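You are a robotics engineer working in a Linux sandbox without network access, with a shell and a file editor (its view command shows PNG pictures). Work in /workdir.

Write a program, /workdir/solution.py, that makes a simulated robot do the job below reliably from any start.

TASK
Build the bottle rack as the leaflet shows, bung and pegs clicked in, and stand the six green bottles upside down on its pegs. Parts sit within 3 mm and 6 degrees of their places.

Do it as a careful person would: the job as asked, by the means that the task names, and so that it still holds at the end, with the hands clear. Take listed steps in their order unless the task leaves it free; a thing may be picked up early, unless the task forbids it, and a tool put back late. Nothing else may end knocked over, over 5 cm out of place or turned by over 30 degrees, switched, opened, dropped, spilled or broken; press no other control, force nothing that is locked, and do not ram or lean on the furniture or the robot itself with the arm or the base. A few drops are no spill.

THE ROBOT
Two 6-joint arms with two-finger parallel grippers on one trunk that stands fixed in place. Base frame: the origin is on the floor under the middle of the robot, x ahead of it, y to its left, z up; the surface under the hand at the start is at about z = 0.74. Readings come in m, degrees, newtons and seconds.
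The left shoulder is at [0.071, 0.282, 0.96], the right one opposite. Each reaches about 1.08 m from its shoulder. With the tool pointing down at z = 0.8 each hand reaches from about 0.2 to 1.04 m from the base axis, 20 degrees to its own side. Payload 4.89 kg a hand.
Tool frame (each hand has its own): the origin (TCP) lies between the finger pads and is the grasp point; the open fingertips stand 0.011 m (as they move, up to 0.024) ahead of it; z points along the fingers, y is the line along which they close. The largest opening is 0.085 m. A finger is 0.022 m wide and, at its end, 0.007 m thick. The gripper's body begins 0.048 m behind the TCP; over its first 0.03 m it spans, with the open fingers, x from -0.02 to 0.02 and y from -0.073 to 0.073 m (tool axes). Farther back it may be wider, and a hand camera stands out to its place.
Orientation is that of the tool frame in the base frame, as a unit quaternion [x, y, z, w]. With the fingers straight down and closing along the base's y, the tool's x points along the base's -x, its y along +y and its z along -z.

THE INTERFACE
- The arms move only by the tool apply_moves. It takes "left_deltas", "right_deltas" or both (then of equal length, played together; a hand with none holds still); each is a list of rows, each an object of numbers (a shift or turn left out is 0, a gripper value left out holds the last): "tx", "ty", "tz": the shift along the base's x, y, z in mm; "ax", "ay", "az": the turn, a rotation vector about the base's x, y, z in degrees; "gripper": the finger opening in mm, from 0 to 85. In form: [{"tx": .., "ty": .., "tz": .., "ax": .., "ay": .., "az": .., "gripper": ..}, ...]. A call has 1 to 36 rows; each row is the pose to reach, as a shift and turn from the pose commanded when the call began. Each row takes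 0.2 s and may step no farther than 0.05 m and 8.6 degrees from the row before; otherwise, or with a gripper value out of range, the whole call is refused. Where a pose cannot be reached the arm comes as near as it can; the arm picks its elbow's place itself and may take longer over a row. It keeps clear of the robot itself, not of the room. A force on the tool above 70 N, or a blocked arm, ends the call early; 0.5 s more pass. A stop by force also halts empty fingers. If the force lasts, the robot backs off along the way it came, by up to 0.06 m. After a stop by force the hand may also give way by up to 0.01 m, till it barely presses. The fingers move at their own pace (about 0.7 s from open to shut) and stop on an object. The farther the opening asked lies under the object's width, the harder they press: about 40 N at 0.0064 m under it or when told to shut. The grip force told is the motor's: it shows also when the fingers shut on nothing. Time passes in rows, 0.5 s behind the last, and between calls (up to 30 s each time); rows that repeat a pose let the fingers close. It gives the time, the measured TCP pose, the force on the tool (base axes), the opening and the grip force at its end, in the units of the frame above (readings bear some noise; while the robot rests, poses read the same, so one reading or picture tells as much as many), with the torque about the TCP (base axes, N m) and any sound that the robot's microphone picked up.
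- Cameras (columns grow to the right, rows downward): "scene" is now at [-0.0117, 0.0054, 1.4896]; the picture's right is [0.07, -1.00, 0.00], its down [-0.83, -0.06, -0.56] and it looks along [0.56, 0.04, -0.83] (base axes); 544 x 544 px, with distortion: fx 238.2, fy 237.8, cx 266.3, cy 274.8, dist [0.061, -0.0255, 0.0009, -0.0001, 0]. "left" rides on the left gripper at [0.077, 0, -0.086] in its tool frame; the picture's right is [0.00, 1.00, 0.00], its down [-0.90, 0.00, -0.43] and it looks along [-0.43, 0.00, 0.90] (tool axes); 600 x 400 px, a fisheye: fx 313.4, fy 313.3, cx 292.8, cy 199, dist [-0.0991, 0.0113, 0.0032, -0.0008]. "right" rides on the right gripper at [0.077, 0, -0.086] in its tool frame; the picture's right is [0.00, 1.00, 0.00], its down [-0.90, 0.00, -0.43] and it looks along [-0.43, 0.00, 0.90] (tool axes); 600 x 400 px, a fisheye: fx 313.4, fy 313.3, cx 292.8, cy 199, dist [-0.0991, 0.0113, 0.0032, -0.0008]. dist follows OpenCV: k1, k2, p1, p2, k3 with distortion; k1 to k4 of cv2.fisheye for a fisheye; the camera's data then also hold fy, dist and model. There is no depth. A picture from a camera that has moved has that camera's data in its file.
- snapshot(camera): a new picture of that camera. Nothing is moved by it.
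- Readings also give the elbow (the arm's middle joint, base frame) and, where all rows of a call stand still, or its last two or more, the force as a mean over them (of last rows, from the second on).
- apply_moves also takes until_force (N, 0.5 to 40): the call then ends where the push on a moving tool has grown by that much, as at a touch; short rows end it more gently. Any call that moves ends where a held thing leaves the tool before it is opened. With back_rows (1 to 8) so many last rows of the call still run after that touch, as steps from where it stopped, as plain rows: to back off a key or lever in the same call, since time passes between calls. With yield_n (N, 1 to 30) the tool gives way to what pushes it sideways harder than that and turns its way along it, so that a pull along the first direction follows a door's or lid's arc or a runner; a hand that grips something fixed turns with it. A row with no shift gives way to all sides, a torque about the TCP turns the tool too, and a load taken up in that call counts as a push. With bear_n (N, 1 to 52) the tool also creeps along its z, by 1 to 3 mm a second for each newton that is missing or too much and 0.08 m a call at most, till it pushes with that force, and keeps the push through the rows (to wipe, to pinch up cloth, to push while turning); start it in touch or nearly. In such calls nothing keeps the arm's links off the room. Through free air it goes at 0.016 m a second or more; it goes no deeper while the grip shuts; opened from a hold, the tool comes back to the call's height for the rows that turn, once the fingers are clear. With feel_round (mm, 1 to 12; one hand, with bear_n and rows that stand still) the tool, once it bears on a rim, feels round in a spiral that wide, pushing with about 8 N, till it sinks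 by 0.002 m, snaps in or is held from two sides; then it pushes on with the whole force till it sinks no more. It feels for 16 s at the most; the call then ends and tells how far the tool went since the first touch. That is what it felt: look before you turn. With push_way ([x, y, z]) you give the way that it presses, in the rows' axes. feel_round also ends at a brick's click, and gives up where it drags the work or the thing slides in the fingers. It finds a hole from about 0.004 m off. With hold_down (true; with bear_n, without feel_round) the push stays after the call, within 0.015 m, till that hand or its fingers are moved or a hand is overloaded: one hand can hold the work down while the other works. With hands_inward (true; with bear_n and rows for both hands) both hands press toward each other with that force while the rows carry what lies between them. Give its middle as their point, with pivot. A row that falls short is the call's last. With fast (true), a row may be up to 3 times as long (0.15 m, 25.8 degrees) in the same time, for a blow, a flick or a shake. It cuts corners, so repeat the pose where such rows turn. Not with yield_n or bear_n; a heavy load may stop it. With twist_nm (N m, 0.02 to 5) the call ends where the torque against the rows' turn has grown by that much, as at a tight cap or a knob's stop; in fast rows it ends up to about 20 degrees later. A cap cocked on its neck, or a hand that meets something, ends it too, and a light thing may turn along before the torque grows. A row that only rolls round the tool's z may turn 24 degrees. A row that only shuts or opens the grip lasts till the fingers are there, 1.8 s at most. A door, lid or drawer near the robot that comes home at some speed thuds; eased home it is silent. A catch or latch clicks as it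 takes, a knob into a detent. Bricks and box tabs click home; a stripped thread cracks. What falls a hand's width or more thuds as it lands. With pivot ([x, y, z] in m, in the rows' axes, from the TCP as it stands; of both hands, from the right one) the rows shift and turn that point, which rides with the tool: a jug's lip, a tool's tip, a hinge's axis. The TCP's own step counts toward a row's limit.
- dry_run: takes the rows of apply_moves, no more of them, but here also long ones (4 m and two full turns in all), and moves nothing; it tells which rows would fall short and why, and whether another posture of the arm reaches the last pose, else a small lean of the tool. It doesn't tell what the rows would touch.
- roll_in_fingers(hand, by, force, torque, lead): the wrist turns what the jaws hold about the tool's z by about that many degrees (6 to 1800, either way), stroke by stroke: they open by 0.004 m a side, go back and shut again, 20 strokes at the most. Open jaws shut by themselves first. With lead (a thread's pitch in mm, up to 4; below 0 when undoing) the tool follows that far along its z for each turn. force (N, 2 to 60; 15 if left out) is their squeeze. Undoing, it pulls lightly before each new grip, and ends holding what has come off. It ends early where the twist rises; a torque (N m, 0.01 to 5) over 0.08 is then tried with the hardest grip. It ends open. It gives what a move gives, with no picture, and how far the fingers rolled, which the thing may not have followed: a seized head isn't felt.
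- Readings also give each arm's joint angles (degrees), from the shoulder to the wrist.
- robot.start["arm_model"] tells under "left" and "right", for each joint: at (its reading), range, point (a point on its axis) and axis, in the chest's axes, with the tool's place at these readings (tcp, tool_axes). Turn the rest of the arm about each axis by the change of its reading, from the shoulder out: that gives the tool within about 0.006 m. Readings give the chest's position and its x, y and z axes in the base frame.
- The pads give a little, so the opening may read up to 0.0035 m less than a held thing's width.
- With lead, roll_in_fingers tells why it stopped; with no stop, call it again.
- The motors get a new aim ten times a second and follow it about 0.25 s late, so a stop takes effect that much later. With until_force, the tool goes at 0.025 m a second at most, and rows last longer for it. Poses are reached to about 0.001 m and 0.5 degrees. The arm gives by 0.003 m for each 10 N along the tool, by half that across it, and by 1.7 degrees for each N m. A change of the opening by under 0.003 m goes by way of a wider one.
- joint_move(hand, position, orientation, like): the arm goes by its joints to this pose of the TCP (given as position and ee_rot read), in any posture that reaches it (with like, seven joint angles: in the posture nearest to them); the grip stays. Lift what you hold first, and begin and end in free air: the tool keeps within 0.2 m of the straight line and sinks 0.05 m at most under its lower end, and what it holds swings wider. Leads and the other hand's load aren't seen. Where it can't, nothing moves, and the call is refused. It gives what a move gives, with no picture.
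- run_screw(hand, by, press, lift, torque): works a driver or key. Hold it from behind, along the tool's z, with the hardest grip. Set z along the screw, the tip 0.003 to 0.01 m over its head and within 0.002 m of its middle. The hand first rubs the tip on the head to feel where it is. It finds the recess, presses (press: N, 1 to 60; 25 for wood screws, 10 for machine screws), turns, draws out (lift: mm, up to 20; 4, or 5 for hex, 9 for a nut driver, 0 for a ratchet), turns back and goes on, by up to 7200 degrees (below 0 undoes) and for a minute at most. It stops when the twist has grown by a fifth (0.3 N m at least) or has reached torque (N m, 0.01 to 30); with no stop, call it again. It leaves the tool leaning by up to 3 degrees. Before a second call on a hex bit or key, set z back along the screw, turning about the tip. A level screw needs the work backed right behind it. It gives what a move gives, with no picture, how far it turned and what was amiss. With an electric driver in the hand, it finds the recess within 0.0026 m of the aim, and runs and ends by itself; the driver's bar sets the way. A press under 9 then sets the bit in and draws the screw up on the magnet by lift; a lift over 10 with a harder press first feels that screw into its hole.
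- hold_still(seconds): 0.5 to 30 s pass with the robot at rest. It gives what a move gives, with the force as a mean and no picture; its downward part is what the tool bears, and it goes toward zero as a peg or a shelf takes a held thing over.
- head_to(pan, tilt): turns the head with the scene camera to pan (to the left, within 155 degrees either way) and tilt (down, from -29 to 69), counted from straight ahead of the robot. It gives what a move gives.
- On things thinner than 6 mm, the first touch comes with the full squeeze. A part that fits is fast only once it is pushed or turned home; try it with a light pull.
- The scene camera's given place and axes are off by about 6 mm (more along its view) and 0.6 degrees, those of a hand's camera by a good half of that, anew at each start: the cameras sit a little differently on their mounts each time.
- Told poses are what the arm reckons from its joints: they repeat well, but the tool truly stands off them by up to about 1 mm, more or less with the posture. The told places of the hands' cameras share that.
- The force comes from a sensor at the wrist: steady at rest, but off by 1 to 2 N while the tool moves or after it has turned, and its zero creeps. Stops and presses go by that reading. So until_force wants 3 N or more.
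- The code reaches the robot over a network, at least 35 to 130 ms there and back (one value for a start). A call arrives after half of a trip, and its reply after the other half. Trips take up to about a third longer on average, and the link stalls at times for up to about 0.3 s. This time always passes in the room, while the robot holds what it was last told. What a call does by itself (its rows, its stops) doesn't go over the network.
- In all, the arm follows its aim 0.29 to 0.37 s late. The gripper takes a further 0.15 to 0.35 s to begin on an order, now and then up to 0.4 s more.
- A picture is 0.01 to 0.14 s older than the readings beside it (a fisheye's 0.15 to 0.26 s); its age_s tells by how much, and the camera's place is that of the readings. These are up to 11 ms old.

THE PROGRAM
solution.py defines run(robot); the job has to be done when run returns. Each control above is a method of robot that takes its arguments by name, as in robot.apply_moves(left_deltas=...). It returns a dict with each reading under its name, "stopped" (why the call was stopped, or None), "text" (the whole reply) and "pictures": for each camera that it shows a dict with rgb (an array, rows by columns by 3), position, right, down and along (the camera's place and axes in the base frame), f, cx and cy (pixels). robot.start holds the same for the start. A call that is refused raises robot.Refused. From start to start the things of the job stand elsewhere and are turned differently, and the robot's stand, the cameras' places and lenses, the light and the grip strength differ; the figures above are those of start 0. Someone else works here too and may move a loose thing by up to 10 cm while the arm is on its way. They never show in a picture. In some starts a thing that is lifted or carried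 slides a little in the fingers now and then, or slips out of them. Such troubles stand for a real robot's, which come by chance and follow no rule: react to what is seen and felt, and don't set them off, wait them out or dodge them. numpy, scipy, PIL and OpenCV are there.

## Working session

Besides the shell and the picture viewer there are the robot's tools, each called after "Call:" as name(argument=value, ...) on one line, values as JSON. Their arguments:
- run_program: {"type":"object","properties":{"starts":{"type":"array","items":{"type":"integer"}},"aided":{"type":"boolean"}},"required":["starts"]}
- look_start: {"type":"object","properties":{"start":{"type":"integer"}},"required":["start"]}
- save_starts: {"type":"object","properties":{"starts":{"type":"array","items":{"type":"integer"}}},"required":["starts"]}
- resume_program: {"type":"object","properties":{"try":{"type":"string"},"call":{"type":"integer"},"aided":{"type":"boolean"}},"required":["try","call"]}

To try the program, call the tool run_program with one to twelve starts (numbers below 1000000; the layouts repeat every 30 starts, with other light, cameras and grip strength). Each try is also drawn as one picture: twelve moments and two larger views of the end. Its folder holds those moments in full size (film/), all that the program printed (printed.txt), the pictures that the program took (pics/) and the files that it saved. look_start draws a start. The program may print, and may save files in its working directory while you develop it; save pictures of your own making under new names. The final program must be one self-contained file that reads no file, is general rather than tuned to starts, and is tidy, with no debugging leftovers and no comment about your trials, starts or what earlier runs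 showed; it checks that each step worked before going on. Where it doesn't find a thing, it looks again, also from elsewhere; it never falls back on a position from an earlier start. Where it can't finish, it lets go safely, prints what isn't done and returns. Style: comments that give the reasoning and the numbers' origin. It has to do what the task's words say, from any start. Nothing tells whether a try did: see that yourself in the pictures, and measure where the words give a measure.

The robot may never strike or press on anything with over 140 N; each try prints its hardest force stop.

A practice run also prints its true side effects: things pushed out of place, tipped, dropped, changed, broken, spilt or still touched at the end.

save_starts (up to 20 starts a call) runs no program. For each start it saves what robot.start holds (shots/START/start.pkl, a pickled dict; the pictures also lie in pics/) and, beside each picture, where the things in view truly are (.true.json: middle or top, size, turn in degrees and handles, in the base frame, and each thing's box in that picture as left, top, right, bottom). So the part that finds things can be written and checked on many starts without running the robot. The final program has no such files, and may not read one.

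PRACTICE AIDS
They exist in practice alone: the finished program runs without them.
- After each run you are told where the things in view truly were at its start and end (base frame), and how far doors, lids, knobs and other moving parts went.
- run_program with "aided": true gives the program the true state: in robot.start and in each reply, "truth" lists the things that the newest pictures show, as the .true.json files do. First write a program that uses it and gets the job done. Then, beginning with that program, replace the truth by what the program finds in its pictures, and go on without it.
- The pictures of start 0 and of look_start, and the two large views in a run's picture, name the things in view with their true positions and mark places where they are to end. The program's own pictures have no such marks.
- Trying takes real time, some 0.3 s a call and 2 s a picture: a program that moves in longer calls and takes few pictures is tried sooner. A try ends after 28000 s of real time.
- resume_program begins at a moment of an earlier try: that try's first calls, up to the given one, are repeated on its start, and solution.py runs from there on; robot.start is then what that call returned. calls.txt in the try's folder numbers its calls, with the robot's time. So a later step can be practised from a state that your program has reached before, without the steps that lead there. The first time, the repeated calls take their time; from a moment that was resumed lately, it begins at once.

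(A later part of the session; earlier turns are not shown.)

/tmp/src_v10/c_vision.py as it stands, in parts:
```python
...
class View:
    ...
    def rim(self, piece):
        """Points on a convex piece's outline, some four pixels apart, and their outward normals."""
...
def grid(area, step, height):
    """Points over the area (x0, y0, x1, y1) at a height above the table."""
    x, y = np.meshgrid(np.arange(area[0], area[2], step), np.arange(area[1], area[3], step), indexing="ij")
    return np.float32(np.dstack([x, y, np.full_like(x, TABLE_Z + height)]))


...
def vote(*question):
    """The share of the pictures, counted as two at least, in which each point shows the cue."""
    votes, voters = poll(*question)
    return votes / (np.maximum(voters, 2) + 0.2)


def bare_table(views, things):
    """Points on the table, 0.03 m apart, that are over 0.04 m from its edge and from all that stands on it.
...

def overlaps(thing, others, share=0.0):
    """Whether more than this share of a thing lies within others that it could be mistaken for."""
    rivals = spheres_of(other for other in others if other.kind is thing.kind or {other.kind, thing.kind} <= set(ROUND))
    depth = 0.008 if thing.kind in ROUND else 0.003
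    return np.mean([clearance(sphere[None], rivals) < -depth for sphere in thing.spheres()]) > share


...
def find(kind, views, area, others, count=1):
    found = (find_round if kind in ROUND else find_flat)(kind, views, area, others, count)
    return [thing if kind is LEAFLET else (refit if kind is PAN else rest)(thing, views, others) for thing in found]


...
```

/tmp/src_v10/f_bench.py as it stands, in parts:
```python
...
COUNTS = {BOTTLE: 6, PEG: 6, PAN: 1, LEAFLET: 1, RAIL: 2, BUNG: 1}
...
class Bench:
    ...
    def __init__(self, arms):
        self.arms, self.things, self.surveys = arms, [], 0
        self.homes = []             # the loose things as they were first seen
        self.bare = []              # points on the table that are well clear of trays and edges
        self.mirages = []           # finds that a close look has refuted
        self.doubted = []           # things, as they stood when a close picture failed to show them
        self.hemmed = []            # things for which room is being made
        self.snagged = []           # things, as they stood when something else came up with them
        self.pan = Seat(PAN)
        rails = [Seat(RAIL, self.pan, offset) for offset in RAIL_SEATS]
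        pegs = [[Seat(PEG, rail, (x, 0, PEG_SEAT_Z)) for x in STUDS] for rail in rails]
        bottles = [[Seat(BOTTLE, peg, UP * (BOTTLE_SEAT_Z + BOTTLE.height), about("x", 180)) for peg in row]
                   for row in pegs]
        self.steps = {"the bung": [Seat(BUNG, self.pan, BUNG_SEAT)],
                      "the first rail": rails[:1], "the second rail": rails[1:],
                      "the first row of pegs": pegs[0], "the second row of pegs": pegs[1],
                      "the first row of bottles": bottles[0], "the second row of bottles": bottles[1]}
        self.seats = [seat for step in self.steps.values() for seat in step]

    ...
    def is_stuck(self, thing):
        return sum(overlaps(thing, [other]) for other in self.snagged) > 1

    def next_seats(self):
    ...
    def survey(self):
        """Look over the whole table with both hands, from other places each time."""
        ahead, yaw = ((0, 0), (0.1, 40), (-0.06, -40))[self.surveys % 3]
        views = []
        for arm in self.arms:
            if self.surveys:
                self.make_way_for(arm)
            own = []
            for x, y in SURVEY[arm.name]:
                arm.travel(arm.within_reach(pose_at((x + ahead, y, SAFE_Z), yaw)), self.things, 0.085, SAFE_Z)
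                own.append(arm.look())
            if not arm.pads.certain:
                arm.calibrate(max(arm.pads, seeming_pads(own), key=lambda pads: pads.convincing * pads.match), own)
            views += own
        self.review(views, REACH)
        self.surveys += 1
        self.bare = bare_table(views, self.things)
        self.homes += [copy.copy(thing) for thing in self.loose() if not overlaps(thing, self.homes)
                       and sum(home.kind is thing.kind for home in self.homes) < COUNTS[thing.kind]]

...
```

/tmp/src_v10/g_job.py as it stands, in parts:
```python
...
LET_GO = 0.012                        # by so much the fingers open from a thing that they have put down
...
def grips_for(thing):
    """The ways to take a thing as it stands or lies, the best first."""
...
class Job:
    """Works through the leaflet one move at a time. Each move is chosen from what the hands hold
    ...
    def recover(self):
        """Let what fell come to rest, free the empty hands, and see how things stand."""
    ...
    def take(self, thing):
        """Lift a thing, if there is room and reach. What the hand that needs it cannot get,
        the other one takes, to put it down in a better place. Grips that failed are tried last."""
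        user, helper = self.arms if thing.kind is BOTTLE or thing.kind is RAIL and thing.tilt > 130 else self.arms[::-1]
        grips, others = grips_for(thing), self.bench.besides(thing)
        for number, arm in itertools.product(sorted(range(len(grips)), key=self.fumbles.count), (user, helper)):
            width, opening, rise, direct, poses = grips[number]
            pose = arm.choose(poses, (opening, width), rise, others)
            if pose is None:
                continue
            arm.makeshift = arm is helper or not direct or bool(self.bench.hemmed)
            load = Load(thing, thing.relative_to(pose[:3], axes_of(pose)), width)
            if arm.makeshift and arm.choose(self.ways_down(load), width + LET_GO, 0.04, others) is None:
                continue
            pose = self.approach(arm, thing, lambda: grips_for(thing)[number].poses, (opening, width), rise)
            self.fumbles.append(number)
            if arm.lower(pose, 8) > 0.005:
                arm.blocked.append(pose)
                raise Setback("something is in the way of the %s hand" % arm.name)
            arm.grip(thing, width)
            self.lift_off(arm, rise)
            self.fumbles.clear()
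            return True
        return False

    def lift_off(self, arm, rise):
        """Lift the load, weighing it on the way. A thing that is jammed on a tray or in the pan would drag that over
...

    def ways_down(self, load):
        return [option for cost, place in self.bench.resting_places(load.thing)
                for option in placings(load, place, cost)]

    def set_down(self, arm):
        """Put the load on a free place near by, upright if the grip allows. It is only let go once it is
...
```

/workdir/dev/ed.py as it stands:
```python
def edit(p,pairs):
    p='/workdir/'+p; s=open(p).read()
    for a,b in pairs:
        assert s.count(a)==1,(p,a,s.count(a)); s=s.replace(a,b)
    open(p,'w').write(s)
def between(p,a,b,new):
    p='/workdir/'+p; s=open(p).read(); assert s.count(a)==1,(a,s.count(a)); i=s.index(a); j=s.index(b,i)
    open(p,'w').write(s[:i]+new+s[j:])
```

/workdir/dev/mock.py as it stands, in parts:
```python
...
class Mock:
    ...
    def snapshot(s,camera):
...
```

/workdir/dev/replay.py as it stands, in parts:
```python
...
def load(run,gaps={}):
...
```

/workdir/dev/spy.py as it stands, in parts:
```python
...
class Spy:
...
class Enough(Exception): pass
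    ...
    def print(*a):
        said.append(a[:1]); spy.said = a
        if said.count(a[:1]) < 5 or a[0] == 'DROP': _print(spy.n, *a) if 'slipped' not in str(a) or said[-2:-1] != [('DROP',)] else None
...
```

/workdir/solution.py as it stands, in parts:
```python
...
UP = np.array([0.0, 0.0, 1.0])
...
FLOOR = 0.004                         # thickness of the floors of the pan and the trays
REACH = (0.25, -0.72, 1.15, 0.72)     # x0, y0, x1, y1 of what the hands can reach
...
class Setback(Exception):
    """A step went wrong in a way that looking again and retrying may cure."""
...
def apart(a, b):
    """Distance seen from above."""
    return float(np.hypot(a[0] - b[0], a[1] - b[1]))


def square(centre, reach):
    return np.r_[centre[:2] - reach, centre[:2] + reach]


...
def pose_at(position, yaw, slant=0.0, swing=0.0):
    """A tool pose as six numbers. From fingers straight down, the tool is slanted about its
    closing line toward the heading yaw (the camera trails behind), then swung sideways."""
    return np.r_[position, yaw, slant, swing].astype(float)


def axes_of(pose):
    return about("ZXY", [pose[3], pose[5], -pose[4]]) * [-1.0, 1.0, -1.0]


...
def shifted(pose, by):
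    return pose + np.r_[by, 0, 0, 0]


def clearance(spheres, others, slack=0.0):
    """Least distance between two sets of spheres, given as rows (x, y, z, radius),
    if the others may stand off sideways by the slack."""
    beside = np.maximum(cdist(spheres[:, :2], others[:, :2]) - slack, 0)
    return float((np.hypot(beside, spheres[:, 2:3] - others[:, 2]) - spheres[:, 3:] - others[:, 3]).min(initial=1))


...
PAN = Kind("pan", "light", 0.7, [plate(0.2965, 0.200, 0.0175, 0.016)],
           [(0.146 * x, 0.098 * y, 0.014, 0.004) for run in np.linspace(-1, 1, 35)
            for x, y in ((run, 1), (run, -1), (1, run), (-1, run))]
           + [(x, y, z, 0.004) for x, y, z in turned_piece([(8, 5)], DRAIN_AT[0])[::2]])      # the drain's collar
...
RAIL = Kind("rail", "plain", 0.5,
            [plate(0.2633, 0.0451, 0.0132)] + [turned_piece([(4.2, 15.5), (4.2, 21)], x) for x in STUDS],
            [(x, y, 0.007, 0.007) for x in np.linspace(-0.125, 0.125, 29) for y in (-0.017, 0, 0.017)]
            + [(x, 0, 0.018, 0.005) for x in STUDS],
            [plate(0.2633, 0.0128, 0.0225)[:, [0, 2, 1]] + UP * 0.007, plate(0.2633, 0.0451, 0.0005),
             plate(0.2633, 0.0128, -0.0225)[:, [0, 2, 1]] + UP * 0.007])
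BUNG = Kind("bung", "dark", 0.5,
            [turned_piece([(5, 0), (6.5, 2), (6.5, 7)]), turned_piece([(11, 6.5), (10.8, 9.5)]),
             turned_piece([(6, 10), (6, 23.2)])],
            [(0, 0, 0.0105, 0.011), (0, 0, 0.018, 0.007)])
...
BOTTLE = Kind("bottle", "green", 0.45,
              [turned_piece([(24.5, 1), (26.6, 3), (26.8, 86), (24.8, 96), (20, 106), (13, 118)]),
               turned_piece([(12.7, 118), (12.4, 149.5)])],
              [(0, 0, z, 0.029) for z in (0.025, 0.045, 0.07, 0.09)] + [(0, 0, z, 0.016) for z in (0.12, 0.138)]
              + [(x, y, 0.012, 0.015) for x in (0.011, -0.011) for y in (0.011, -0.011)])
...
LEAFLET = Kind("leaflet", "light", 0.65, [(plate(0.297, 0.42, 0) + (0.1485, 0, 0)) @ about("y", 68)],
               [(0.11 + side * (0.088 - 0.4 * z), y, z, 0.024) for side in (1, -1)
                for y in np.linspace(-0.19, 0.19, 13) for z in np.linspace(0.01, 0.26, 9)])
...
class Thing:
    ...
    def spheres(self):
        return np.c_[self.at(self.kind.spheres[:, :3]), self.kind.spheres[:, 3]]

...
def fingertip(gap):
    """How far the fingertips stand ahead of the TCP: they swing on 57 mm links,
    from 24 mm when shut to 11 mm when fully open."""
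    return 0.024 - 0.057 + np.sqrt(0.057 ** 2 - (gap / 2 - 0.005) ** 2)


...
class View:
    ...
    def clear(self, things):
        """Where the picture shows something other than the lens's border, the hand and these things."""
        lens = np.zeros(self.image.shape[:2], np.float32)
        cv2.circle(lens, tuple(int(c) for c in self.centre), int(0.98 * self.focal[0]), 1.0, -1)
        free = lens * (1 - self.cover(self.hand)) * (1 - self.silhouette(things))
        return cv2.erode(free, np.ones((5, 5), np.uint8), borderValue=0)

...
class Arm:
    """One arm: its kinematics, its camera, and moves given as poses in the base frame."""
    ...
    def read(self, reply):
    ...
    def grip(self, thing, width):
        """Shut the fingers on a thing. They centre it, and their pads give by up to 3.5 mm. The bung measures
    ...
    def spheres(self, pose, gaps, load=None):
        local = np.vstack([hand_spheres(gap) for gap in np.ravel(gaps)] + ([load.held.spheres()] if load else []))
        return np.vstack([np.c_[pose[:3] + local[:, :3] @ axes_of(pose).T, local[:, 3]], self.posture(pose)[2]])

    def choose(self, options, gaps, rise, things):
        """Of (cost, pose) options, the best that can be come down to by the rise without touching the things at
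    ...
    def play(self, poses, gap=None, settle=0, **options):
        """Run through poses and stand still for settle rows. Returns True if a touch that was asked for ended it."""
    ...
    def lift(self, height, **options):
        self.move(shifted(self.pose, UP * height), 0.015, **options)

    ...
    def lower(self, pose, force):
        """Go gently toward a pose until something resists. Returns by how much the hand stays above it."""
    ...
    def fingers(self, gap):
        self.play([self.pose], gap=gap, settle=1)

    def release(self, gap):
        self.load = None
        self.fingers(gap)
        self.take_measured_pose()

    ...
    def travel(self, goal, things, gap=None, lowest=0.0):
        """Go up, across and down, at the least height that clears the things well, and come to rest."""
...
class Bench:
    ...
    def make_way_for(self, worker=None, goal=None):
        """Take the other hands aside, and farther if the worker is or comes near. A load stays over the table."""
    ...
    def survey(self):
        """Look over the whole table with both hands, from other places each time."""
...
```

View /workdir/view/v.png

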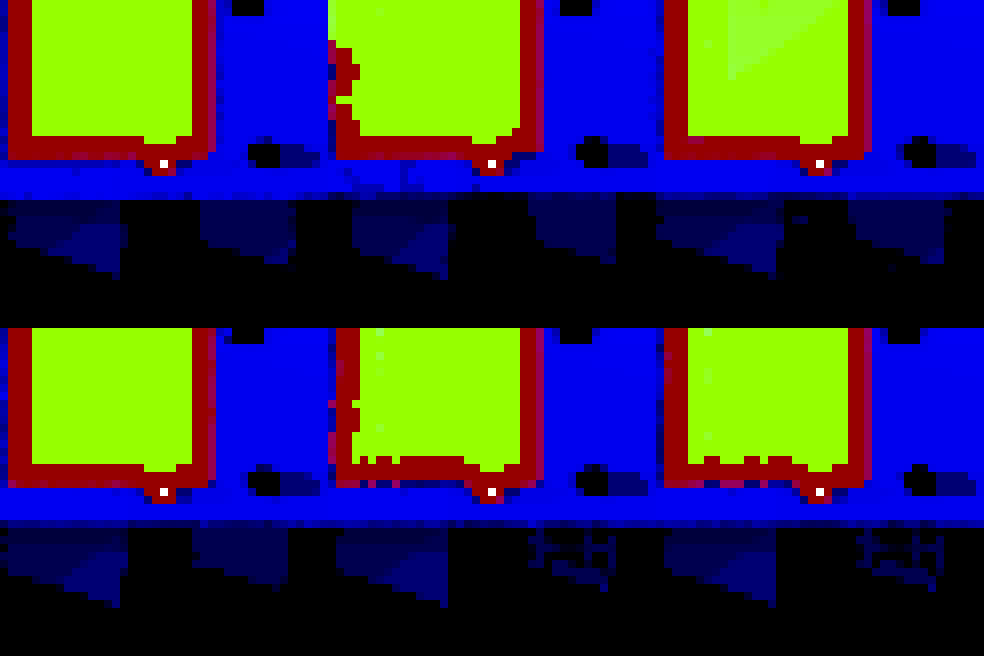

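```bash
cd /workdir && cat dev/ed.py && python - <<'E'
exec(open('dev/ed.py').read())
edit('src/c_vision.py',[('''def overlaps(thing, others, share=0.0):''','''def tray_floor(views, thing, things):
    """Points on the tray that a thing stands on, if any, that are over 0.03 m from the rim."""
    points = grid(square(thing.foot, 0.2), 0.01, FLOOR)
    areas = ndimage.label(ndimage.distance_transform_edt(vote(views, "blue", points, things) < 0.4, 0.01) > 0.03)[0]
    return points[np.isin(areas, areas[(areas > 0) & (np.linalg.norm(points - thing.foot, axis=2) < 0.05)])]


def overlaps(thing, others, share=0.0):''')])
edit('src/f_bench.py',[('''        self.homes = []             # the loose things as they were first seen
''','''        self.overview = []          # the pictures of the latest survey
        self.homes = []             # the loose things as they were first seen
'''),
('''        return sum(overlaps(thing, [other]) for other in self.snagged) > 1
''','''        """Whether a thing has snagged, and three tries to work it loose have failed."""
        return sum(overlaps(thing, [other]) for other in self.snagged) > 3
'''),
('''        self.bare = bare_table(views, self.things)
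''','''        self.overview, self.bare = views, bare_table(views, self.things)
''')])
edit('src/g_job.py',[('''            arm.grip(thing, width)
            self.lift_off(arm, rise)
''','''            arm.grip(thing, width)
            if overlaps(thing, self.bench.snagged):
                self.work_loose(arm, helper if arm is user else user)
            else:
                self.lift_off(arm, rise)
'''),
('''    def ways_down(self, load):''','''    def work_loose(self, arm, helper):
        """Draw a jammed thing off its tray while the helper holds that down. A jam yields by some 3 mm a minute
        to a steady pull that even a weak grip bears; once the thing is free, the hand goes on up through the air."""
        bench, jammed, height = self.bench, copy.copy(arm.load.thing), arm.position[2]
        bench.snagged.append(jammed)
        try:
            with self.tray_held_down(helper, arm):
                for _ in range(40):      # five minutes
                    arm.play([arm.pose], settle=35, bear_n=16, push_way=[0, 0, 1])
                    if arm.position[2] - height > 0.06:
                        break
                else:
                    raise Setback("a %s does not come loose" % jammed.kind.name)
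        finally:
            if arm.load and arm.position[2] - height < 0.04:
                arm.release(arm.load.gap + LET_GO)
        bench.snagged, bench.homes = ([one for one in some if not overlaps(one, [jammed])]
                                      for some in (bench.snagged, bench.homes))
        # It has slid by up to 0.03 m in the fingers. Taken as 0.01 m, all of that is within what set_down feels out.
        arm.load.held.foot -= 0.01 * UP @ arm.axes
        arm.makeshift = True

    @contextlib.contextmanager
    def tray_held_down(self, helper, worker):
        """Press on the tray with shut fingers, as near to the worker's load as the two hands have room. The helper
        leans to its own side. It presses twice as hard as the worker pulls, since its lever is the shorter one."""
        bench, thing = self.bench, worker.load.thing
        body = worker.spheres(worker.pose, worker.gap)
        column = np.vstack([body + (0, 0, rise, 0) for rise in np.arange(-0.4, 0.15, 0.03)])
        aims = [pose_at(spot, turn - 90 * helper.side, 35) for spot in tray_floor(bench.overview, thing, bench.things)
                for turn in (0, 25, -25) if apart(spot, thing.foot) < 0.13]
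        poses = [shifted(aim, UP * 0.006 - axes_of(aim)[:, 2] * fingertip(0)) for aim in aims]
        pose = helper.choose([(50 * apart(pose, thing.foot), pose) for pose in poses
                              if clearance(helper.spheres(pose, 0), column) > 0.015], 0, 0.03, bench.things)
        if pose is None:
            raise Setback("there is no room to hold down what a %s is stuck to" % thing.kind.name)
        helper.travel(shifted(pose, UP * 0.03), bench.things, 0)
        try:
            if not -0.007 < helper.lower(shifted(pose, -UP * 0.01), 5) - 0.01 < 0.007:
                helper.blocked.append(pose)
                raise Setback("the %s hand does not feel the tray" % helper.name)
            helper.play([helper.pose], settle=8, bear_n=32, push_way=[0, 0, -1], hold_down=True)
            yield
        finally:
            helper.lift(0.03)

    def ways_down(self, load):''')])
E
sh dev/build.sh; awk 'length>120' solution.py
cat > /tmp/hd.py <<'E'
exec(open('/workdir/dev/replay.py').read())
import time
np.set_printoptions(precision=3,suppress=True)
get=load('043_start184')
views=[get(k) for k in get.names[:7]]
things=[]
for kind,count in COUNTS.items(): things+=find(kind,views,np.array(REACH),things,count)
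thing=min(things,key=lambda t:apart(t.foot,(0.37,-0.254)))
class RB: start=pickle.load(open('/workdir/shots/4/start.pkl','rb'))
helper,worker=Arm(RB,'left'),Arm(RB,'right')
for label,T in (('all',things),('late',[t for t in things if t is thing or t.kind in(PAN,BOTTLE,LEAFLET) or apart(t.foot,(0.377,-0.388))<0.02]),('late+peg',[t for t in things if t.kind not in (BUNG,RAIL)])):
  g=grips_for(thing)[0]
  p0=worker.choose(g.poses,(g.opening,g.width),g.rise,[t for t in T if t is not thing])
  for wp in [p0]+[p for c,p in g.poses if c==0 and round(p[3])%30==0 and abs(p[3])<100]:
    t0=time.time()
    body=worker.spheres(wp,0.015)
    column = np.vstack([body + (0, 0, rise, 0) for rise in np.arange(-0.4, 0.15, 0.03)])
    aims = [pose_at(spot, turn - 90 * helper.side, 35) for spot in tray_floor(views, thing, T) for turn in (0, 25, -25) if apart(spot, thing.foot) < 0.13]
    poses = [shifted(aim, UP * 0.006 - axes_of(aim)[:, 2] * fingertip(0)) for aim in aims]
    opts=[(50 * apart(pose, thing.foot), pose) for pose in poses if clearance(helper.spheres(pose, 0), column) > 0.015]
    pose = helper.choose(opts, 0, 0.03, T)
    print(label,wp[3:5],len(poses),len(opts),pose, None if pose is None else (pose[:3]+axes_of(pose)[:,2]*0.024), '%.1f s'%(time.time()-t0))
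E
OMP_NUM_THREADS=1 python /tmp/hd.py
```

```text
def edit(p,pairs):
    p='/workdir/'+p; s=open(p).read()
    for a,b in pairs:
        assert s.count(a)==1,(p,a,s.count(a)); s=s.replace(a,b)
    open(p,'w').write(s)
def between(p,a,b,new):
    p='/workdir/'+p; s=open(p).read(); assert s.count(a)==1,(a,s.count(a)); i=s.index(a); j=s.index(b,i)
    open(p,'w').write(s[:i]+new+s[j:])
built
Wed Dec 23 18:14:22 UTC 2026
all [-30.  25.] 369 164 [   0.455   -0.272    0.769 -115.      35.       0.   ] [ 0.45  -0.284  0.75 ] 0.4 s
all [-0. 25.] 369 240 [   0.445   -0.272    0.769 -115.      35.       0.   ] [ 0.44  -0.284  0.75 ] 0.4 s
all [30. 25.] 369 273 [   0.445   -0.272    0.769 -115.      35.       0.   ] [ 0.44  -0.284  0.75 ] 0.3 s
all [60. 25.] 369 274 [   0.445   -0.272    0.769 -115.      35.       0.   ] [ 0.44  -0.284  0.75 ] 0.3 s
all [90. 25.] 369 254 [  0.404  -0.162   0.769 -65.     35.      0.   ] [ 0.41  -0.174  0.75 ] 0.4 s
all [-90.  25.] 369 19 [   0.485   -0.182    0.769 -115.      35.       0.   ] [ 0.48  -0.194  0.75 ] 0.2 s
all [-60.  25.] 369 82 [  0.42   -0.141   0.769 -90.     35.      0.   ] [ 0.42  -0.154  0.75 ] 0.3 s
all [-30.  25.] 369 164 [   0.455   -0.272    0.769 -115.      35.       0.   ] [ 0.45  -0.284  0.75 ] 0.3 s
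late [-30.  25.] 354 152 [   0.435   -0.212    0.769 -115.      35.       0.   ] [ 0.43  -0.224  0.75 ] 0.2 s
late [-0. 25.] 354 226 [   0.425   -0.252    0.769 -115.      35.       0.   ] [ 0.42  -0.264  0.75 ] 0.2 s
late [30. 25.] 354 258 [  0.41   -0.221   0.769 -90.     35.      0.   ] [ 0.41  -0.234  0.75 ] 0.2 s
late [60. 25.] 354 259 [  0.42   -0.231   0.769 -90.     35.      0.   ] [ 0.42  -0.244  0.75 ] 0.2 s
late [90. 25.] 354 239 [  0.414  -0.212   0.769 -65.     35.      0.   ] [ 0.42  -0.224  0.75 ] 0.2 s
late [-90.  25.] 354 19 [   0.485   -0.232    0.769 -115.      35.       0.   ] [ 0.48  -0.244  0.75 ] 0.2 s
late [-60.  25.] 354 74 [   0.455   -0.202    0.769 -115.      35.       0.   ] [ 0.45  -0.214  0.75 ] 0.3 s
late [-30.  25.] 354 152 [   0.435   -0.212    0.769 -115.      35.       0.   ] [ 0.43  -0.224  0.75 ] 0.2 s
late+peg [-30.  25.] 354 152 [   0.455   -0.272    0.769 -115.      35.       0.   ] [ 0.45  -0.284  0.75 ] 0.3 s
late+peg [-0. 25.] 354 226 [   0.445   -0.272    0.769 -115.      35.       0.   ] [ 0.44  -0.284  0.75 ] 0.5 s
late+peg [30. 25.] 354 258 [  0.404  -0.172   0.769 -65.     35.      0.   ] [ 0.41  -0.184  0.75 ] 0.5 s
late+peg [60. 25.] 354 259 [  0.404  -0.172   0.769 -65.     35.      0.   ] [ 0.41  -0.184  0.75 ] 0.5 s
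late+peg [90. 25.] 354 239 [  0.404  -0.172   0.769 -65.     35.      0.   ] [ 0.41  -0.184  0.75 ] 0.4 s
late+peg [-90.  25.] 354 19 [   0.485   -0.182    0.769 -115.      35.       0.   ] [ 0.48  -0.194  0.75 ] 0.2 s
late+peg [-60.  25.] 354 74 [  0.42   -0.141   0.769 -90.     35.      0.   ] [ 0.42  -0.154  0.75 ] 0.2 s
late+peg [-30.  25.] 354 152 [   0.455   -0.272    0.769 -115.      35.       0.   ] [ 0.45  -0.284  0.75 ] 0.3 s
```

```bash
cd /workdir && python - <<'E'
exec(open('dev/ed.py').read())
between('src/g_job.py','    def work_loose(self, arm, helper):','    def ways_down(self, load):','''    def work_loose(self, arm, helper):
        """Draw a jammed thing off its tray while the helper holds that down. A jam yields by some 3 mm a minute
        to a steady pull that even a weak grip bears; once the thing is free, the hand goes on up through the air."""
        bench, jammed, height = self.bench, copy.copy(arm.load.thing), arm.position[2]
        bench.snagged.append(jammed)
        try:
            self.hold_tray_down(helper, arm)
            for _ in range(40):      # five minutes
                if arm.position[2] < height + 0.06:
                    arm.play([arm.pose], settle=35, bear_n=16, push_way=[0, 0, 1])
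        finally:
            if arm.load and arm.position[2] < height + 0.04:
                arm.release(arm.load.gap + LET_GO)
            helper.lift(0.03)
        if not arm.load:
            raise Setback("a %s does not come loose" % jammed.kind.name)
        bench.snagged, bench.homes = ([one for one in some if not overlaps(one, [jammed])]
                                      for some in (bench.snagged, bench.homes))
        # It has slid by up to 0.03 m in the fingers. Taken as 0.01 m, all of that is within what set_down feels out.
        arm.load.held.foot -= 0.01 * UP @ arm.axes
        arm.makeshift = True

    def hold_tray_down(self, helper, worker):
        """Press on the tray with shut fingers, as near to the worker's load as leaves both hands room to go up and
        down. The helper leans to its own side, and presses twice as hard as the worker pulls, on a shorter lever."""
        bench, thing = self.bench, worker.load.thing
        body = worker.spheres(worker.pose, worker.gap)
        column = np.vstack([body + (0, 0, rise, 0) for rise in np.arange(-0.4, 0.15, 0.03)])
        aims = [pose_at(spot, turn - 90 * helper.side, 35) for spot in tray_floor(bench.overview, thing, bench.things)
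                for turn in (0, 25, -25) if apart(spot, thing.foot) < 0.13]
        poses = [shifted(aim, UP * 0.006 - axes_of(aim)[:, 2] * fingertip(0)) for aim in aims]      # on a corner
        pose = helper.choose([(50 * apart(pose, thing.foot), pose) for pose in poses
                              if clearance(helper.spheres(pose, 0), column) > 0.015], 0, 0.03, bench.things)
        if pose is None:
            raise Setback("there is no room to hold down what a %s is stuck to" % thing.kind.name)
        helper.travel(shifted(pose, UP * 0.03), bench.things, 0)
        if not 0.003 < helper.lower(shifted(pose, -UP * 0.01), 5) < 0.017:
            helper.blocked.append(pose)
            raise Setback("the %s hand does not feel the tray's floor" % helper.name)
        helper.play([helper.pose], settle=8, bear_n=32, push_way=[0, 0, -1], hold_down=True)

''')
E
sh dev/build.sh spy; cat > dev/jam.py <<'E'

def run(robot):
    spy = Spy(robot); spy.job = job = Job(spy)
    trace = []
    def hook(s, k, kw):
        r = getattr(s.r, k)(**kw)
        if kw.get('push_way') == [0, 0, 1]: trace.append('%.0f' % (r['right_position'][2] * 1e3 - 792))
        if kw.get('hold_down'): print('held', r['left_position'], r['left_wrist_force'], 'grip', r['right_grip_force'], 'F', r['right_wrist_force'])
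        return r
    spy.hook = hook
    job.bench.survey()
    for _ in range(5):
        try:
            if not job.right.load:
                job.take(min(job.bench.things, key=lambda t: apart(t.foot, (0.37, -0.254))))
                t = [t for t in robot.snapshot(camera='right')['truth'] if t['name'] == 'bottle peg' and t['centre'][2] > 0.8]
                print(' '.join(trace), 'slid', [round((job.right.position[2] - t['foot_top_z'][0]) * 1e3 - 48) for t in t])
            job.set_down(job.right); break
        except Setback as e:
            print(' '.join(trace), e); trace.clear(); job.recover()
    job.bench.make_way_for()
E
cat dev/jam.py >> solution.py; awk 'length>120' src/*.py
```

```text
built
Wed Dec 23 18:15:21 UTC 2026
```

Call:
run_program(starts=[4,34,64,94,154,184], aided=true)

```text
start 4: the program ran to its end; ended at 211 s after 59 calls; force stops 0; side effects: none; picture: runs/057_start4/film.png
truly, at the start (base frame, m): drip pan middle [0.57, 0.158, 0.749], turned -86.0 degrees; peg rail middle [0.535, -0.098, 0.755], turned 0.0 degrees; peg rail middle [0.681, -0.363, 0.751], turned 0.0 degrees; stubby beer bottle middle [0.426, 0.52, 0.819], turned -92.0 degrees; stubby beer bottle middle [0.413, 0.431, 0.819], turned -102.0 degrees; stubby beer bottle middle [0.524, 0.438, 0.819], turned -151.0 degrees; stubby beer bottle middle [0.401, 0.236, 0.815], turned 142.0 degrees; stubby beer bottle middle [0.671, 0.566, 0.819], turned 104.0 degrees; stubby beer bottle middle [0.634, 0.416, 0.819], turned -65.0 degrees; drain bung middle [0.396, -0.202, 0.756], turned -176.0 degrees; bottle peg middle [0.37, -0.254, 0.785], turned -135.0 degrees; bottle peg middle [0.377, -0.388, 0.78], turned 2.0 degrees; bottle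 peg middle [0.369, 0.093, 0.78], turned 51.0 degrees; bottle peg middle [0.451, -0.175, 0.784], turned 87.0 degrees; bottle peg middle [0.751, -0.163, 0.78], turned -162.0 degrees; bottle peg middle [0.881, -0.205, 0.78], turned 14.0 degrees
truly, at the end (base frame, m): drip pan middle [0.57, 0.158, 0.749], turned -86.0 degrees; peg rail middle [0.54, -0.093, 0.755], turned 3.0 degrees; peg rail middle [0.681, -0.363, 0.751], turned 0.0 degrees; stubby beer bottle middle [0.426, 0.52, 0.819], turned -92.0 degrees; stubby beer bottle middle [0.413, 0.431, 0.819], turned -102.0 degrees; stubby beer bottle middle [0.524, 0.438, 0.819], turned -151.0 degrees; stubby beer bottle middle [0.401, 0.236, 0.815], turned 142.0 degrees; stubby beer bottle middle [0.671, 0.566, 0.819], turned 104.0 degrees; stubby beer bottle middle [0.634, 0.416, 0.819], turned -65.0 degrees; drain bung middle [0.393, -0.208, 0.756], turned -171.0 degrees; bottle peg middle [0.371, -0.001, 0.78], turned -72.0 degrees; bottle peg middle [0.377, -0.388, 0.78], turned 2.0 degrees; bottle peg middle [0.369, 0.093, 0.78], turned 51.0 degrees; bottle peg middle [0.455, -0.173, 0.784], turned 90.0 degrees; bottle peg middle [0.751, -0.163, 0.78], turned -162.0 degrees; bottle peg middle [0.881, -0.205, 0.78], turned 14.0 degrees
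 a peg is stuck to what it stands on
held [0.4589, -0.2746, 0.7692] [-7.1, 6.0, 31.2] grip 33.8 F [1.0, -0.6, -0.1]
9 10 10 10 11 12 12 14 22 28 112 slid [29]

start 34: the program ran to its end; ended at 221 s after 60 calls; force stops 0; side effects: none; picture: runs/057_start34/film.png
truly, at the start (base frame, m): drip pan middle [0.57, 0.158, 0.749], turned -86.0 degrees; peg rail middle [0.535, -0.098, 0.755], turned 0.0 degrees; peg rail middle [0.681, -0.363, 0.751], turned 0.0 degrees; stubby beer bottle middle [0.426, 0.52, 0.819], turned -92.0 degrees; stubby beer bottle middle [0.413, 0.431, 0.819], turned -102.0 degrees; stubby beer bottle middle [0.524, 0.438, 0.819], turned -151.0 degrees; stubby beer bottle middle [0.401, 0.236, 0.815], turned 142.0 degrees; stubby beer bottle middle [0.671, 0.566, 0.819], turned 104.0 degrees; stubby beer bottle middle [0.634, 0.416, 0.819], turned -65.0 degrees; drain bung middle [0.396, -0.202, 0.756], turned -176.0 degrees; bottle peg middle [0.37, -0.254, 0.785], turned -135.0 degrees; bottle peg middle [0.377, -0.388, 0.78], turned 2.0 degrees; bottle peg middle [0.369, 0.093, 0.78], turned 51.0 degrees; bottle peg middle [0.451, -0.175, 0.784], turned 87.0 degrees; bottle peg middle [0.751, -0.163, 0.78], turned -162.0 degrees; bottle peg middle [0.881, -0.205, 0.78], turned 14.0 degrees
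truly, at the end (base frame, m): drip pan middle [0.57, 0.158, 0.749], turned -86.0 degrees; peg rail middle [0.533, -0.1, 0.755], turned 1.0 degrees; peg rail middle [0.681, -0.363, 0.751], turned 0.0 degrees; stubby beer bottle middle [0.426, 0.52, 0.819], turned -92.0 degrees; stubby beer bottle middle [0.413, 0.431, 0.819], turned -102.0 degrees; stubby beer bottle middle [0.524, 0.438, 0.819], turned -151.0 degrees; stubby beer bottle middle [0.401, 0.236, 0.815], turned 142.0 degrees; stubby beer bottle middle [0.671, 0.566, 0.819], turned 104.0 degrees; stubby beer bottle middle [0.634, 0.416, 0.819], turned -65.0 degrees; drain bung middle [0.394, -0.206, 0.756], turned -174.0 degrees; bottle peg middle [0.458, -0.42, 0.78], turned -110.0 degrees; bottle peg middle [0.377, -0.388, 0.78], turned 2.0 degrees; bottle peg middle [0.369, 0.093, 0.78], turned 51.0 degrees; bottle peg middle [0.448, -0.178, 0.784], turned 90.0 degrees; bottle peg middle [0.751, -0.163, 0.78], turned -162.0 degrees; bottle peg middle [0.881, -0.205, 0.78], turned 14.0 degrees
 a peg is stuck to what it stands on
held [0.4585, -0.2753, 0.77] [-6.2, 5.4, 31.9] grip 42.8 F [1.5, -0.3, -0.2]
8 8 9 10 10 11 11 12 12 13 15 98 slid [9]

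start 64: the program ran to its end; ended at 228 s after 61 calls; force stops 0; side effects: none; picture: runs/057_start64/film.png
truly, at the start (base frame, m): drip pan middle [0.57, 0.158, 0.749], turned -86.0 degrees; peg rail middle [0.535, -0.098, 0.755], turned 0.0 degrees; peg rail middle [0.681, -0.363, 0.751], turned 0.0 degrees; stubby beer bottle middle [0.426, 0.52, 0.819], turned -92.0 degrees; stubby beer bottle middle [0.413, 0.431, 0.819], turned -102.0 degrees; stubby beer bottle middle [0.524, 0.438, 0.819], turned -151.0 degrees; stubby beer bottle middle [0.401, 0.236, 0.815], turned 142.0 degrees; stubby beer bottle middle [0.671, 0.566, 0.819], turned 104.0 degrees; stubby beer bottle middle [0.634, 0.416, 0.819], turned -65.0 degrees; drain bung middle [0.396, -0.202, 0.756], turned -176.0 degrees; bottle peg middle [0.37, -0.254, 0.785], turned -135.0 degrees; bottle peg middle [0.377, -0.388, 0.78], turned 2.0 degrees; bottle peg middle [0.369, 0.093, 0.78], turned 51.0 degrees; bottle peg middle [0.451, -0.175, 0.784], turned 87.0 degrees; bottle peg middle [0.751, -0.163, 0.78], turned -162.0 degrees; bottle peg middle [0.881, -0.205, 0.78], turned 14.0 degrees
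truly, at the end (base frame, m): drip pan middle [0.57, 0.158, 0.749], turned -86.0 degrees; peg rail middle [0.529, -0.099, 0.755], turned 1.0 degrees; peg rail middle [0.681, -0.363, 0.751], turned 0.0 degrees; stubby beer bottle middle [0.426, 0.52, 0.819], turned -92.0 degrees; stubby beer bottle middle [0.413, 0.431, 0.819], turned -102.0 degrees; stubby beer bottle middle [0.524, 0.438, 0.819], turned -151.0 degrees; stubby beer bottle middle [0.401, 0.236, 0.815], turned 142.0 degrees; stubby beer bottle middle [0.671, 0.566, 0.819], turned 104.0 degrees; stubby beer bottle middle [0.634, 0.416, 0.819], turned -65.0 degrees; drain bung middle [0.394, -0.204, 0.756], turned -174.0 degrees; bottle peg middle [0.37, -0.001, 0.78], turned -70.0 degrees; bottle peg middle [0.377, -0.388, 0.78], turned 2.0 degrees; bottle peg middle [0.369, 0.093, 0.78], turned 51.0 degrees; bottle peg middle [0.448, -0.176, 0.784], turned 89.0 degrees; bottle peg middle [0.751, -0.163, 0.78], turned -162.0 degrees; bottle peg middle [0.881, -0.205, 0.78], turned 14.0 degrees
 a peg is stuck to what it stands on
held [0.4594, -0.2744, 0.77] [-7.6, 5.5, 31.6] grip 40.1 F [1.6, -1.1, -0.2]
9 9 10 10 11 11 12 12 13 14 14 55 135 slid [12]

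start 94: the program crashed; ended at 220 s after 69 calls; force stops 0; side effects: none; picture: runs/057_start94/film.png
truly, at the start (base frame, m): drip pan middle [0.57, 0.158, 0.749], turned -86.0 degrees; peg rail middle [0.535, -0.098, 0.755], turned 0.0 degrees; peg rail middle [0.681, -0.363, 0.751], turned 0.0 degrees; stubby beer bottle middle [0.426, 0.52, 0.819], turned -92.0 degrees; stubby beer bottle middle [0.413, 0.431, 0.819], turned -102.0 degrees; stubby beer bottle middle [0.524, 0.438, 0.819], turned -151.0 degrees; stubby beer bottle middle [0.401, 0.236, 0.815], turned 142.0 degrees; stubby beer bottle middle [0.671, 0.566, 0.819], turned 104.0 degrees; stubby beer bottle middle [0.634, 0.416, 0.819], turned -65.0 degrees; drain bung middle [0.396, -0.202, 0.756], turned -176.0 degrees; bottle peg middle [0.37, -0.254, 0.785], turned -135.0 degrees; bottle peg middle [0.377, -0.388, 0.78], turned 2.0 degrees; bottle peg middle [0.369, 0.093, 0.78], turned 51.0 degrees; bottle peg middle [0.451, -0.175, 0.784], turned 87.0 degrees; bottle peg middle [0.751, -0.163, 0.78], turned -162.0 degrees; bottle peg middle [0.881, -0.205, 0.78], turned 14.0 degrees
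truly, at the end (base frame, m): drip pan middle [0.57, 0.158, 0.749], turned -86.0 degrees; peg rail middle [0.611, -0.21, 0.761], turned 3.0 degrees; peg rail middle [0.678, -0.407, 0.751], turned -7.0 degrees; stubby beer bottle middle [0.426, 0.52, 0.819], turned -92.0 degrees; stubby beer bottle middle [0.413, 0.431, 0.819], turned -102.0 degrees; stubby beer bottle middle [0.524, 0.438, 0.819], turned -151.0 degrees; stubby beer bottle middle [0.401, 0.236, 0.815], turned 142.0 degrees; stubby beer bottle middle [0.671, 0.566, 0.819], turned 104.0 degrees; stubby beer bottle middle [0.634, 0.416, 0.819], turned -65.0 degrees; drain bung middle [0.824, -0.237, 0.749], turned -136.0 degrees; bottle peg middle [0.473, -0.406, 0.81], turned -117.0 degrees; bottle peg middle [0.377, -0.388, 0.78], turned 2.0 degrees; bottle peg middle [0.369, 0.093, 0.78], turned 51.0 degrees; bottle peg middle [0.824, -0.177, 0.751], turned -93.0 degrees; bottle peg middle [0.833, -0.136, 0.78], turned -157.0 degrees; bottle peg middle [0.881, -0.205, 0.78], turned 14.0 degrees
 a peg is stuck to what it stands on
held [0.4576, -0.2738, 0.7701] [-7.0, 5.4, 31.7] grip 30.0 F [0.6, -0.9, 0.1]
9 10 10 11 11 12 17 29 66 the right hand's load slipped out
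 slid [10, 38]
 a peg is not where it was seen
Traceback (most recent call last):
  File "solution.py", line 1754, in run
    job.set_down(job.right); break
    ~~~~~~~~~~~~^^^^^^^^^^^
  File "solution.py", line 1564, in set_down
    pose = self.approach(arm, None, lambda: self.ways_down(arm.load), opening, 0.04)
  File "solution.py", line 1451, in approach
    self.bench.confirm(target, view)
    ~~~~~~~~~~~~~~~~~~^^^^^^^^^^^^^^
  File "solution.py", line 1245, in confirm
    raise Setback("a %s is not where it was seen" % gone[0].kind.name)
<run_path>.Setback: a peg is not where it was seen

During handling of the above exception, another exception occurred:

Traceback (most recent call last):
  File "solution.py", line 1756, in run
    print(' '.join(trace), e); trace.clear(); job.recover()
                                              ~~~~~~~~~~~^^
  File "solution.py", line 1407, in recover
    self.bench.inspect(self.focus)
    ~~~~~~~~~~~~~~~~~~^^^^^^^^^^^^
  File "solution.py", line 1141, in inspect
    views = self.look_round(point, 0.36)
  File "solution.py", line 1121, in look_round
    self.make_way_for(arm)
    ~~~~~~~~~~~~~~~~~^^^^^
  File "solution.py", line 1092, in make_way_for
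    arm.travel(aside, self.things)
    ~~~~~~~~~~^^^^^^^^^^^^^^^^^^^^
  File "solution.py", line 971, in travel
    self.play(poses or [goal], gap=gap, settle=2)
    ~~~~~~~~~^^^^^^^^^^^^^^^^^^^^^^^^^^^^^^^^^^^^
  File "solution.py", line 888, in play
    raise Setback("the %s hand's load slipped out" % self.name)
<run_path>.Setback: the right hand's load slipped out

start 154: the program ran to its end; ended at 213 s after 59 calls; force stops 0; side effects: none; picture: runs/057_start154/film.png
truly, at the start (base frame, m): drip pan middle [0.57, 0.158, 0.749], turned -86.0 degrees; peg rail middle [0.535, -0.098, 0.755], turned 0.0 degrees; peg rail middle [0.681, -0.363, 0.751], turned 0.0 degrees; stubby beer bottle middle [0.426, 0.52, 0.819], turned -92.0 degrees; stubby beer bottle middle [0.413, 0.431, 0.819], turned -102.0 degrees; stubby beer bottle middle [0.524, 0.439, 0.819], turned -151.0 degrees; stubby beer bottle middle [0.401, 0.236, 0.815], turned 142.0 degrees; stubby beer bottle middle [0.671, 0.566, 0.819], turned 104.0 degrees; stubby beer bottle middle [0.634, 0.416, 0.819], turned -65.0 degrees; drain bung middle [0.396, -0.202, 0.756], turned -176.0 degrees; bottle peg middle [0.37, -0.254, 0.785], turned -135.0 degrees; bottle peg middle [0.377, -0.388, 0.78], turned 2.0 degrees; bottle peg middle [0.369, 0.093, 0.78], turned 51.0 degrees; bottle peg middle [0.451, -0.175, 0.784], turned 87.0 degrees; bottle peg middle [0.751, -0.163, 0.78], turned -162.0 degrees; bottle peg middle [0.881, -0.204, 0.78], turned 14.0 degrees
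truly, at the end (base frame, m): drip pan middle [0.57, 0.158, 0.749], turned -86.0 degrees; peg rail middle [0.542, -0.095, 0.755], turned 1.0 degrees; peg rail middle [0.681, -0.363, 0.751], turned 0.0 degrees; stubby beer bottle middle [0.426, 0.52, 0.819], turned -92.0 degrees; stubby beer bottle middle [0.413, 0.431, 0.819], turned -102.0 degrees; stubby beer bottle middle [0.524, 0.439, 0.819], turned -151.0 degrees; stubby beer bottle middle [0.401, 0.236, 0.815], turned 142.0 degrees; stubby beer bottle middle [0.671, 0.566, 0.819], turned 104.0 degrees; stubby beer bottle middle [0.634, 0.416, 0.819], turned -65.0 degrees; drain bung middle [0.393, -0.207, 0.756], turned -172.0 degrees; bottle peg middle [0.375, 0.003, 0.78], turned -70.0 degrees; bottle peg middle [0.377, -0.388, 0.78], turned 2.0 degrees; bottle peg middle [0.369, 0.093, 0.78], turned 51.0 degrees; bottle peg middle [0.457, -0.174, 0.784], turned 89.0 degrees; bottle peg middle [0.751, -0.163, 0.78], turned -162.0 degrees; bottle peg middle [0.881, -0.204, 0.78], turned 14.0 degrees
 a peg is stuck to what it stands on
held [0.4601, -0.2733, 0.7696] [-7.2, 6.9, 32.7] grip 24.5 F [0.1, -0.6, 0.5]
9 9 10 10 11 12 15 24 26 36 119 slid [51]

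start 184: the program ran to its end; ended at 218 s after 60 calls; force stops 0; side effects: none; picture: runs/057_start184/film.png
truly, at the start (base frame, m): drip pan middle [0.57, 0.158, 0.749], turned -86.0 degrees; peg rail middle [0.535, -0.098, 0.755], turned 0.0 degrees; peg rail middle [0.681, -0.363, 0.751], turned 0.0 degrees; stubby beer bottle middle [0.426, 0.52, 0.819], turned -92.0 degrees; stubby beer bottle middle [0.413, 0.431, 0.819], turned -102.0 degrees; stubby beer bottle middle [0.524, 0.438, 0.819], turned -151.0 degrees; stubby beer bottle middle [0.401, 0.236, 0.815], turned 142.0 degrees; stubby beer bottle middle [0.671, 0.566, 0.819], turned 104.0 degrees; stubby beer bottle middle [0.634, 0.416, 0.819], turned -65.0 degrees; drain bung middle [0.396, -0.202, 0.756], turned -176.0 degrees; bottle peg middle [0.37, -0.254, 0.785], turned -135.0 degrees; bottle peg middle [0.377, -0.388, 0.78], turned 2.0 degrees; bottle peg middle [0.369, 0.093, 0.78], turned 51.0 degrees; bottle peg middle [0.451, -0.175, 0.784], turned 87.0 degrees; bottle peg middle [0.751, -0.163, 0.78], turned -162.0 degrees; bottle peg middle [0.881, -0.205, 0.78], turned 14.0 degrees
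truly, at the end (base frame, m): drip pan middle [0.57, 0.158, 0.749], turned -86.0 degrees; peg rail middle [0.542, -0.094, 0.755], turned 2.0 degrees; peg rail middle [0.681, -0.363, 0.751], turned 0.0 degrees; stubby beer bottle middle [0.426, 0.52, 0.819], turned -92.0 degrees; stubby beer bottle middle [0.413, 0.431, 0.819], turned -102.0 degrees; stubby beer bottle middle [0.524, 0.438, 0.819], turned -151.0 degrees; stubby beer bottle middle [0.401, 0.236, 0.815], turned 142.0 degrees; stubby beer bottle middle [0.671, 0.566, 0.819], turned 104.0 degrees; stubby beer bottle middle [0.634, 0.416, 0.819], turned -65.0 degrees; drain bung middle [0.392, -0.207, 0.756], turned -171.0 degrees; bottle peg middle [0.37, -0.001, 0.78], turned -73.0 degrees; bottle peg middle [0.377, -0.388, 0.78], turned 2.0 degrees; bottle peg middle [0.369, 0.093, 0.78], turned 51.0 degrees; bottle peg middle [0.456, -0.174, 0.784], turned 90.0 degrees; bottle peg middle [0.751, -0.163, 0.78], turned -162.0 degrees; bottle peg middle [0.881, -0.205, 0.78], turned 14.0 degrees
 a peg is stuck to what it stands on
held [0.4592, -0.2735, 0.7692] [-7.7, 5.9, 31.1] grip 39.2 F [1.0, -1.0, -0.5]
10 10 11 11 12 12 13 13 16 25 35 117 slid [32]
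```

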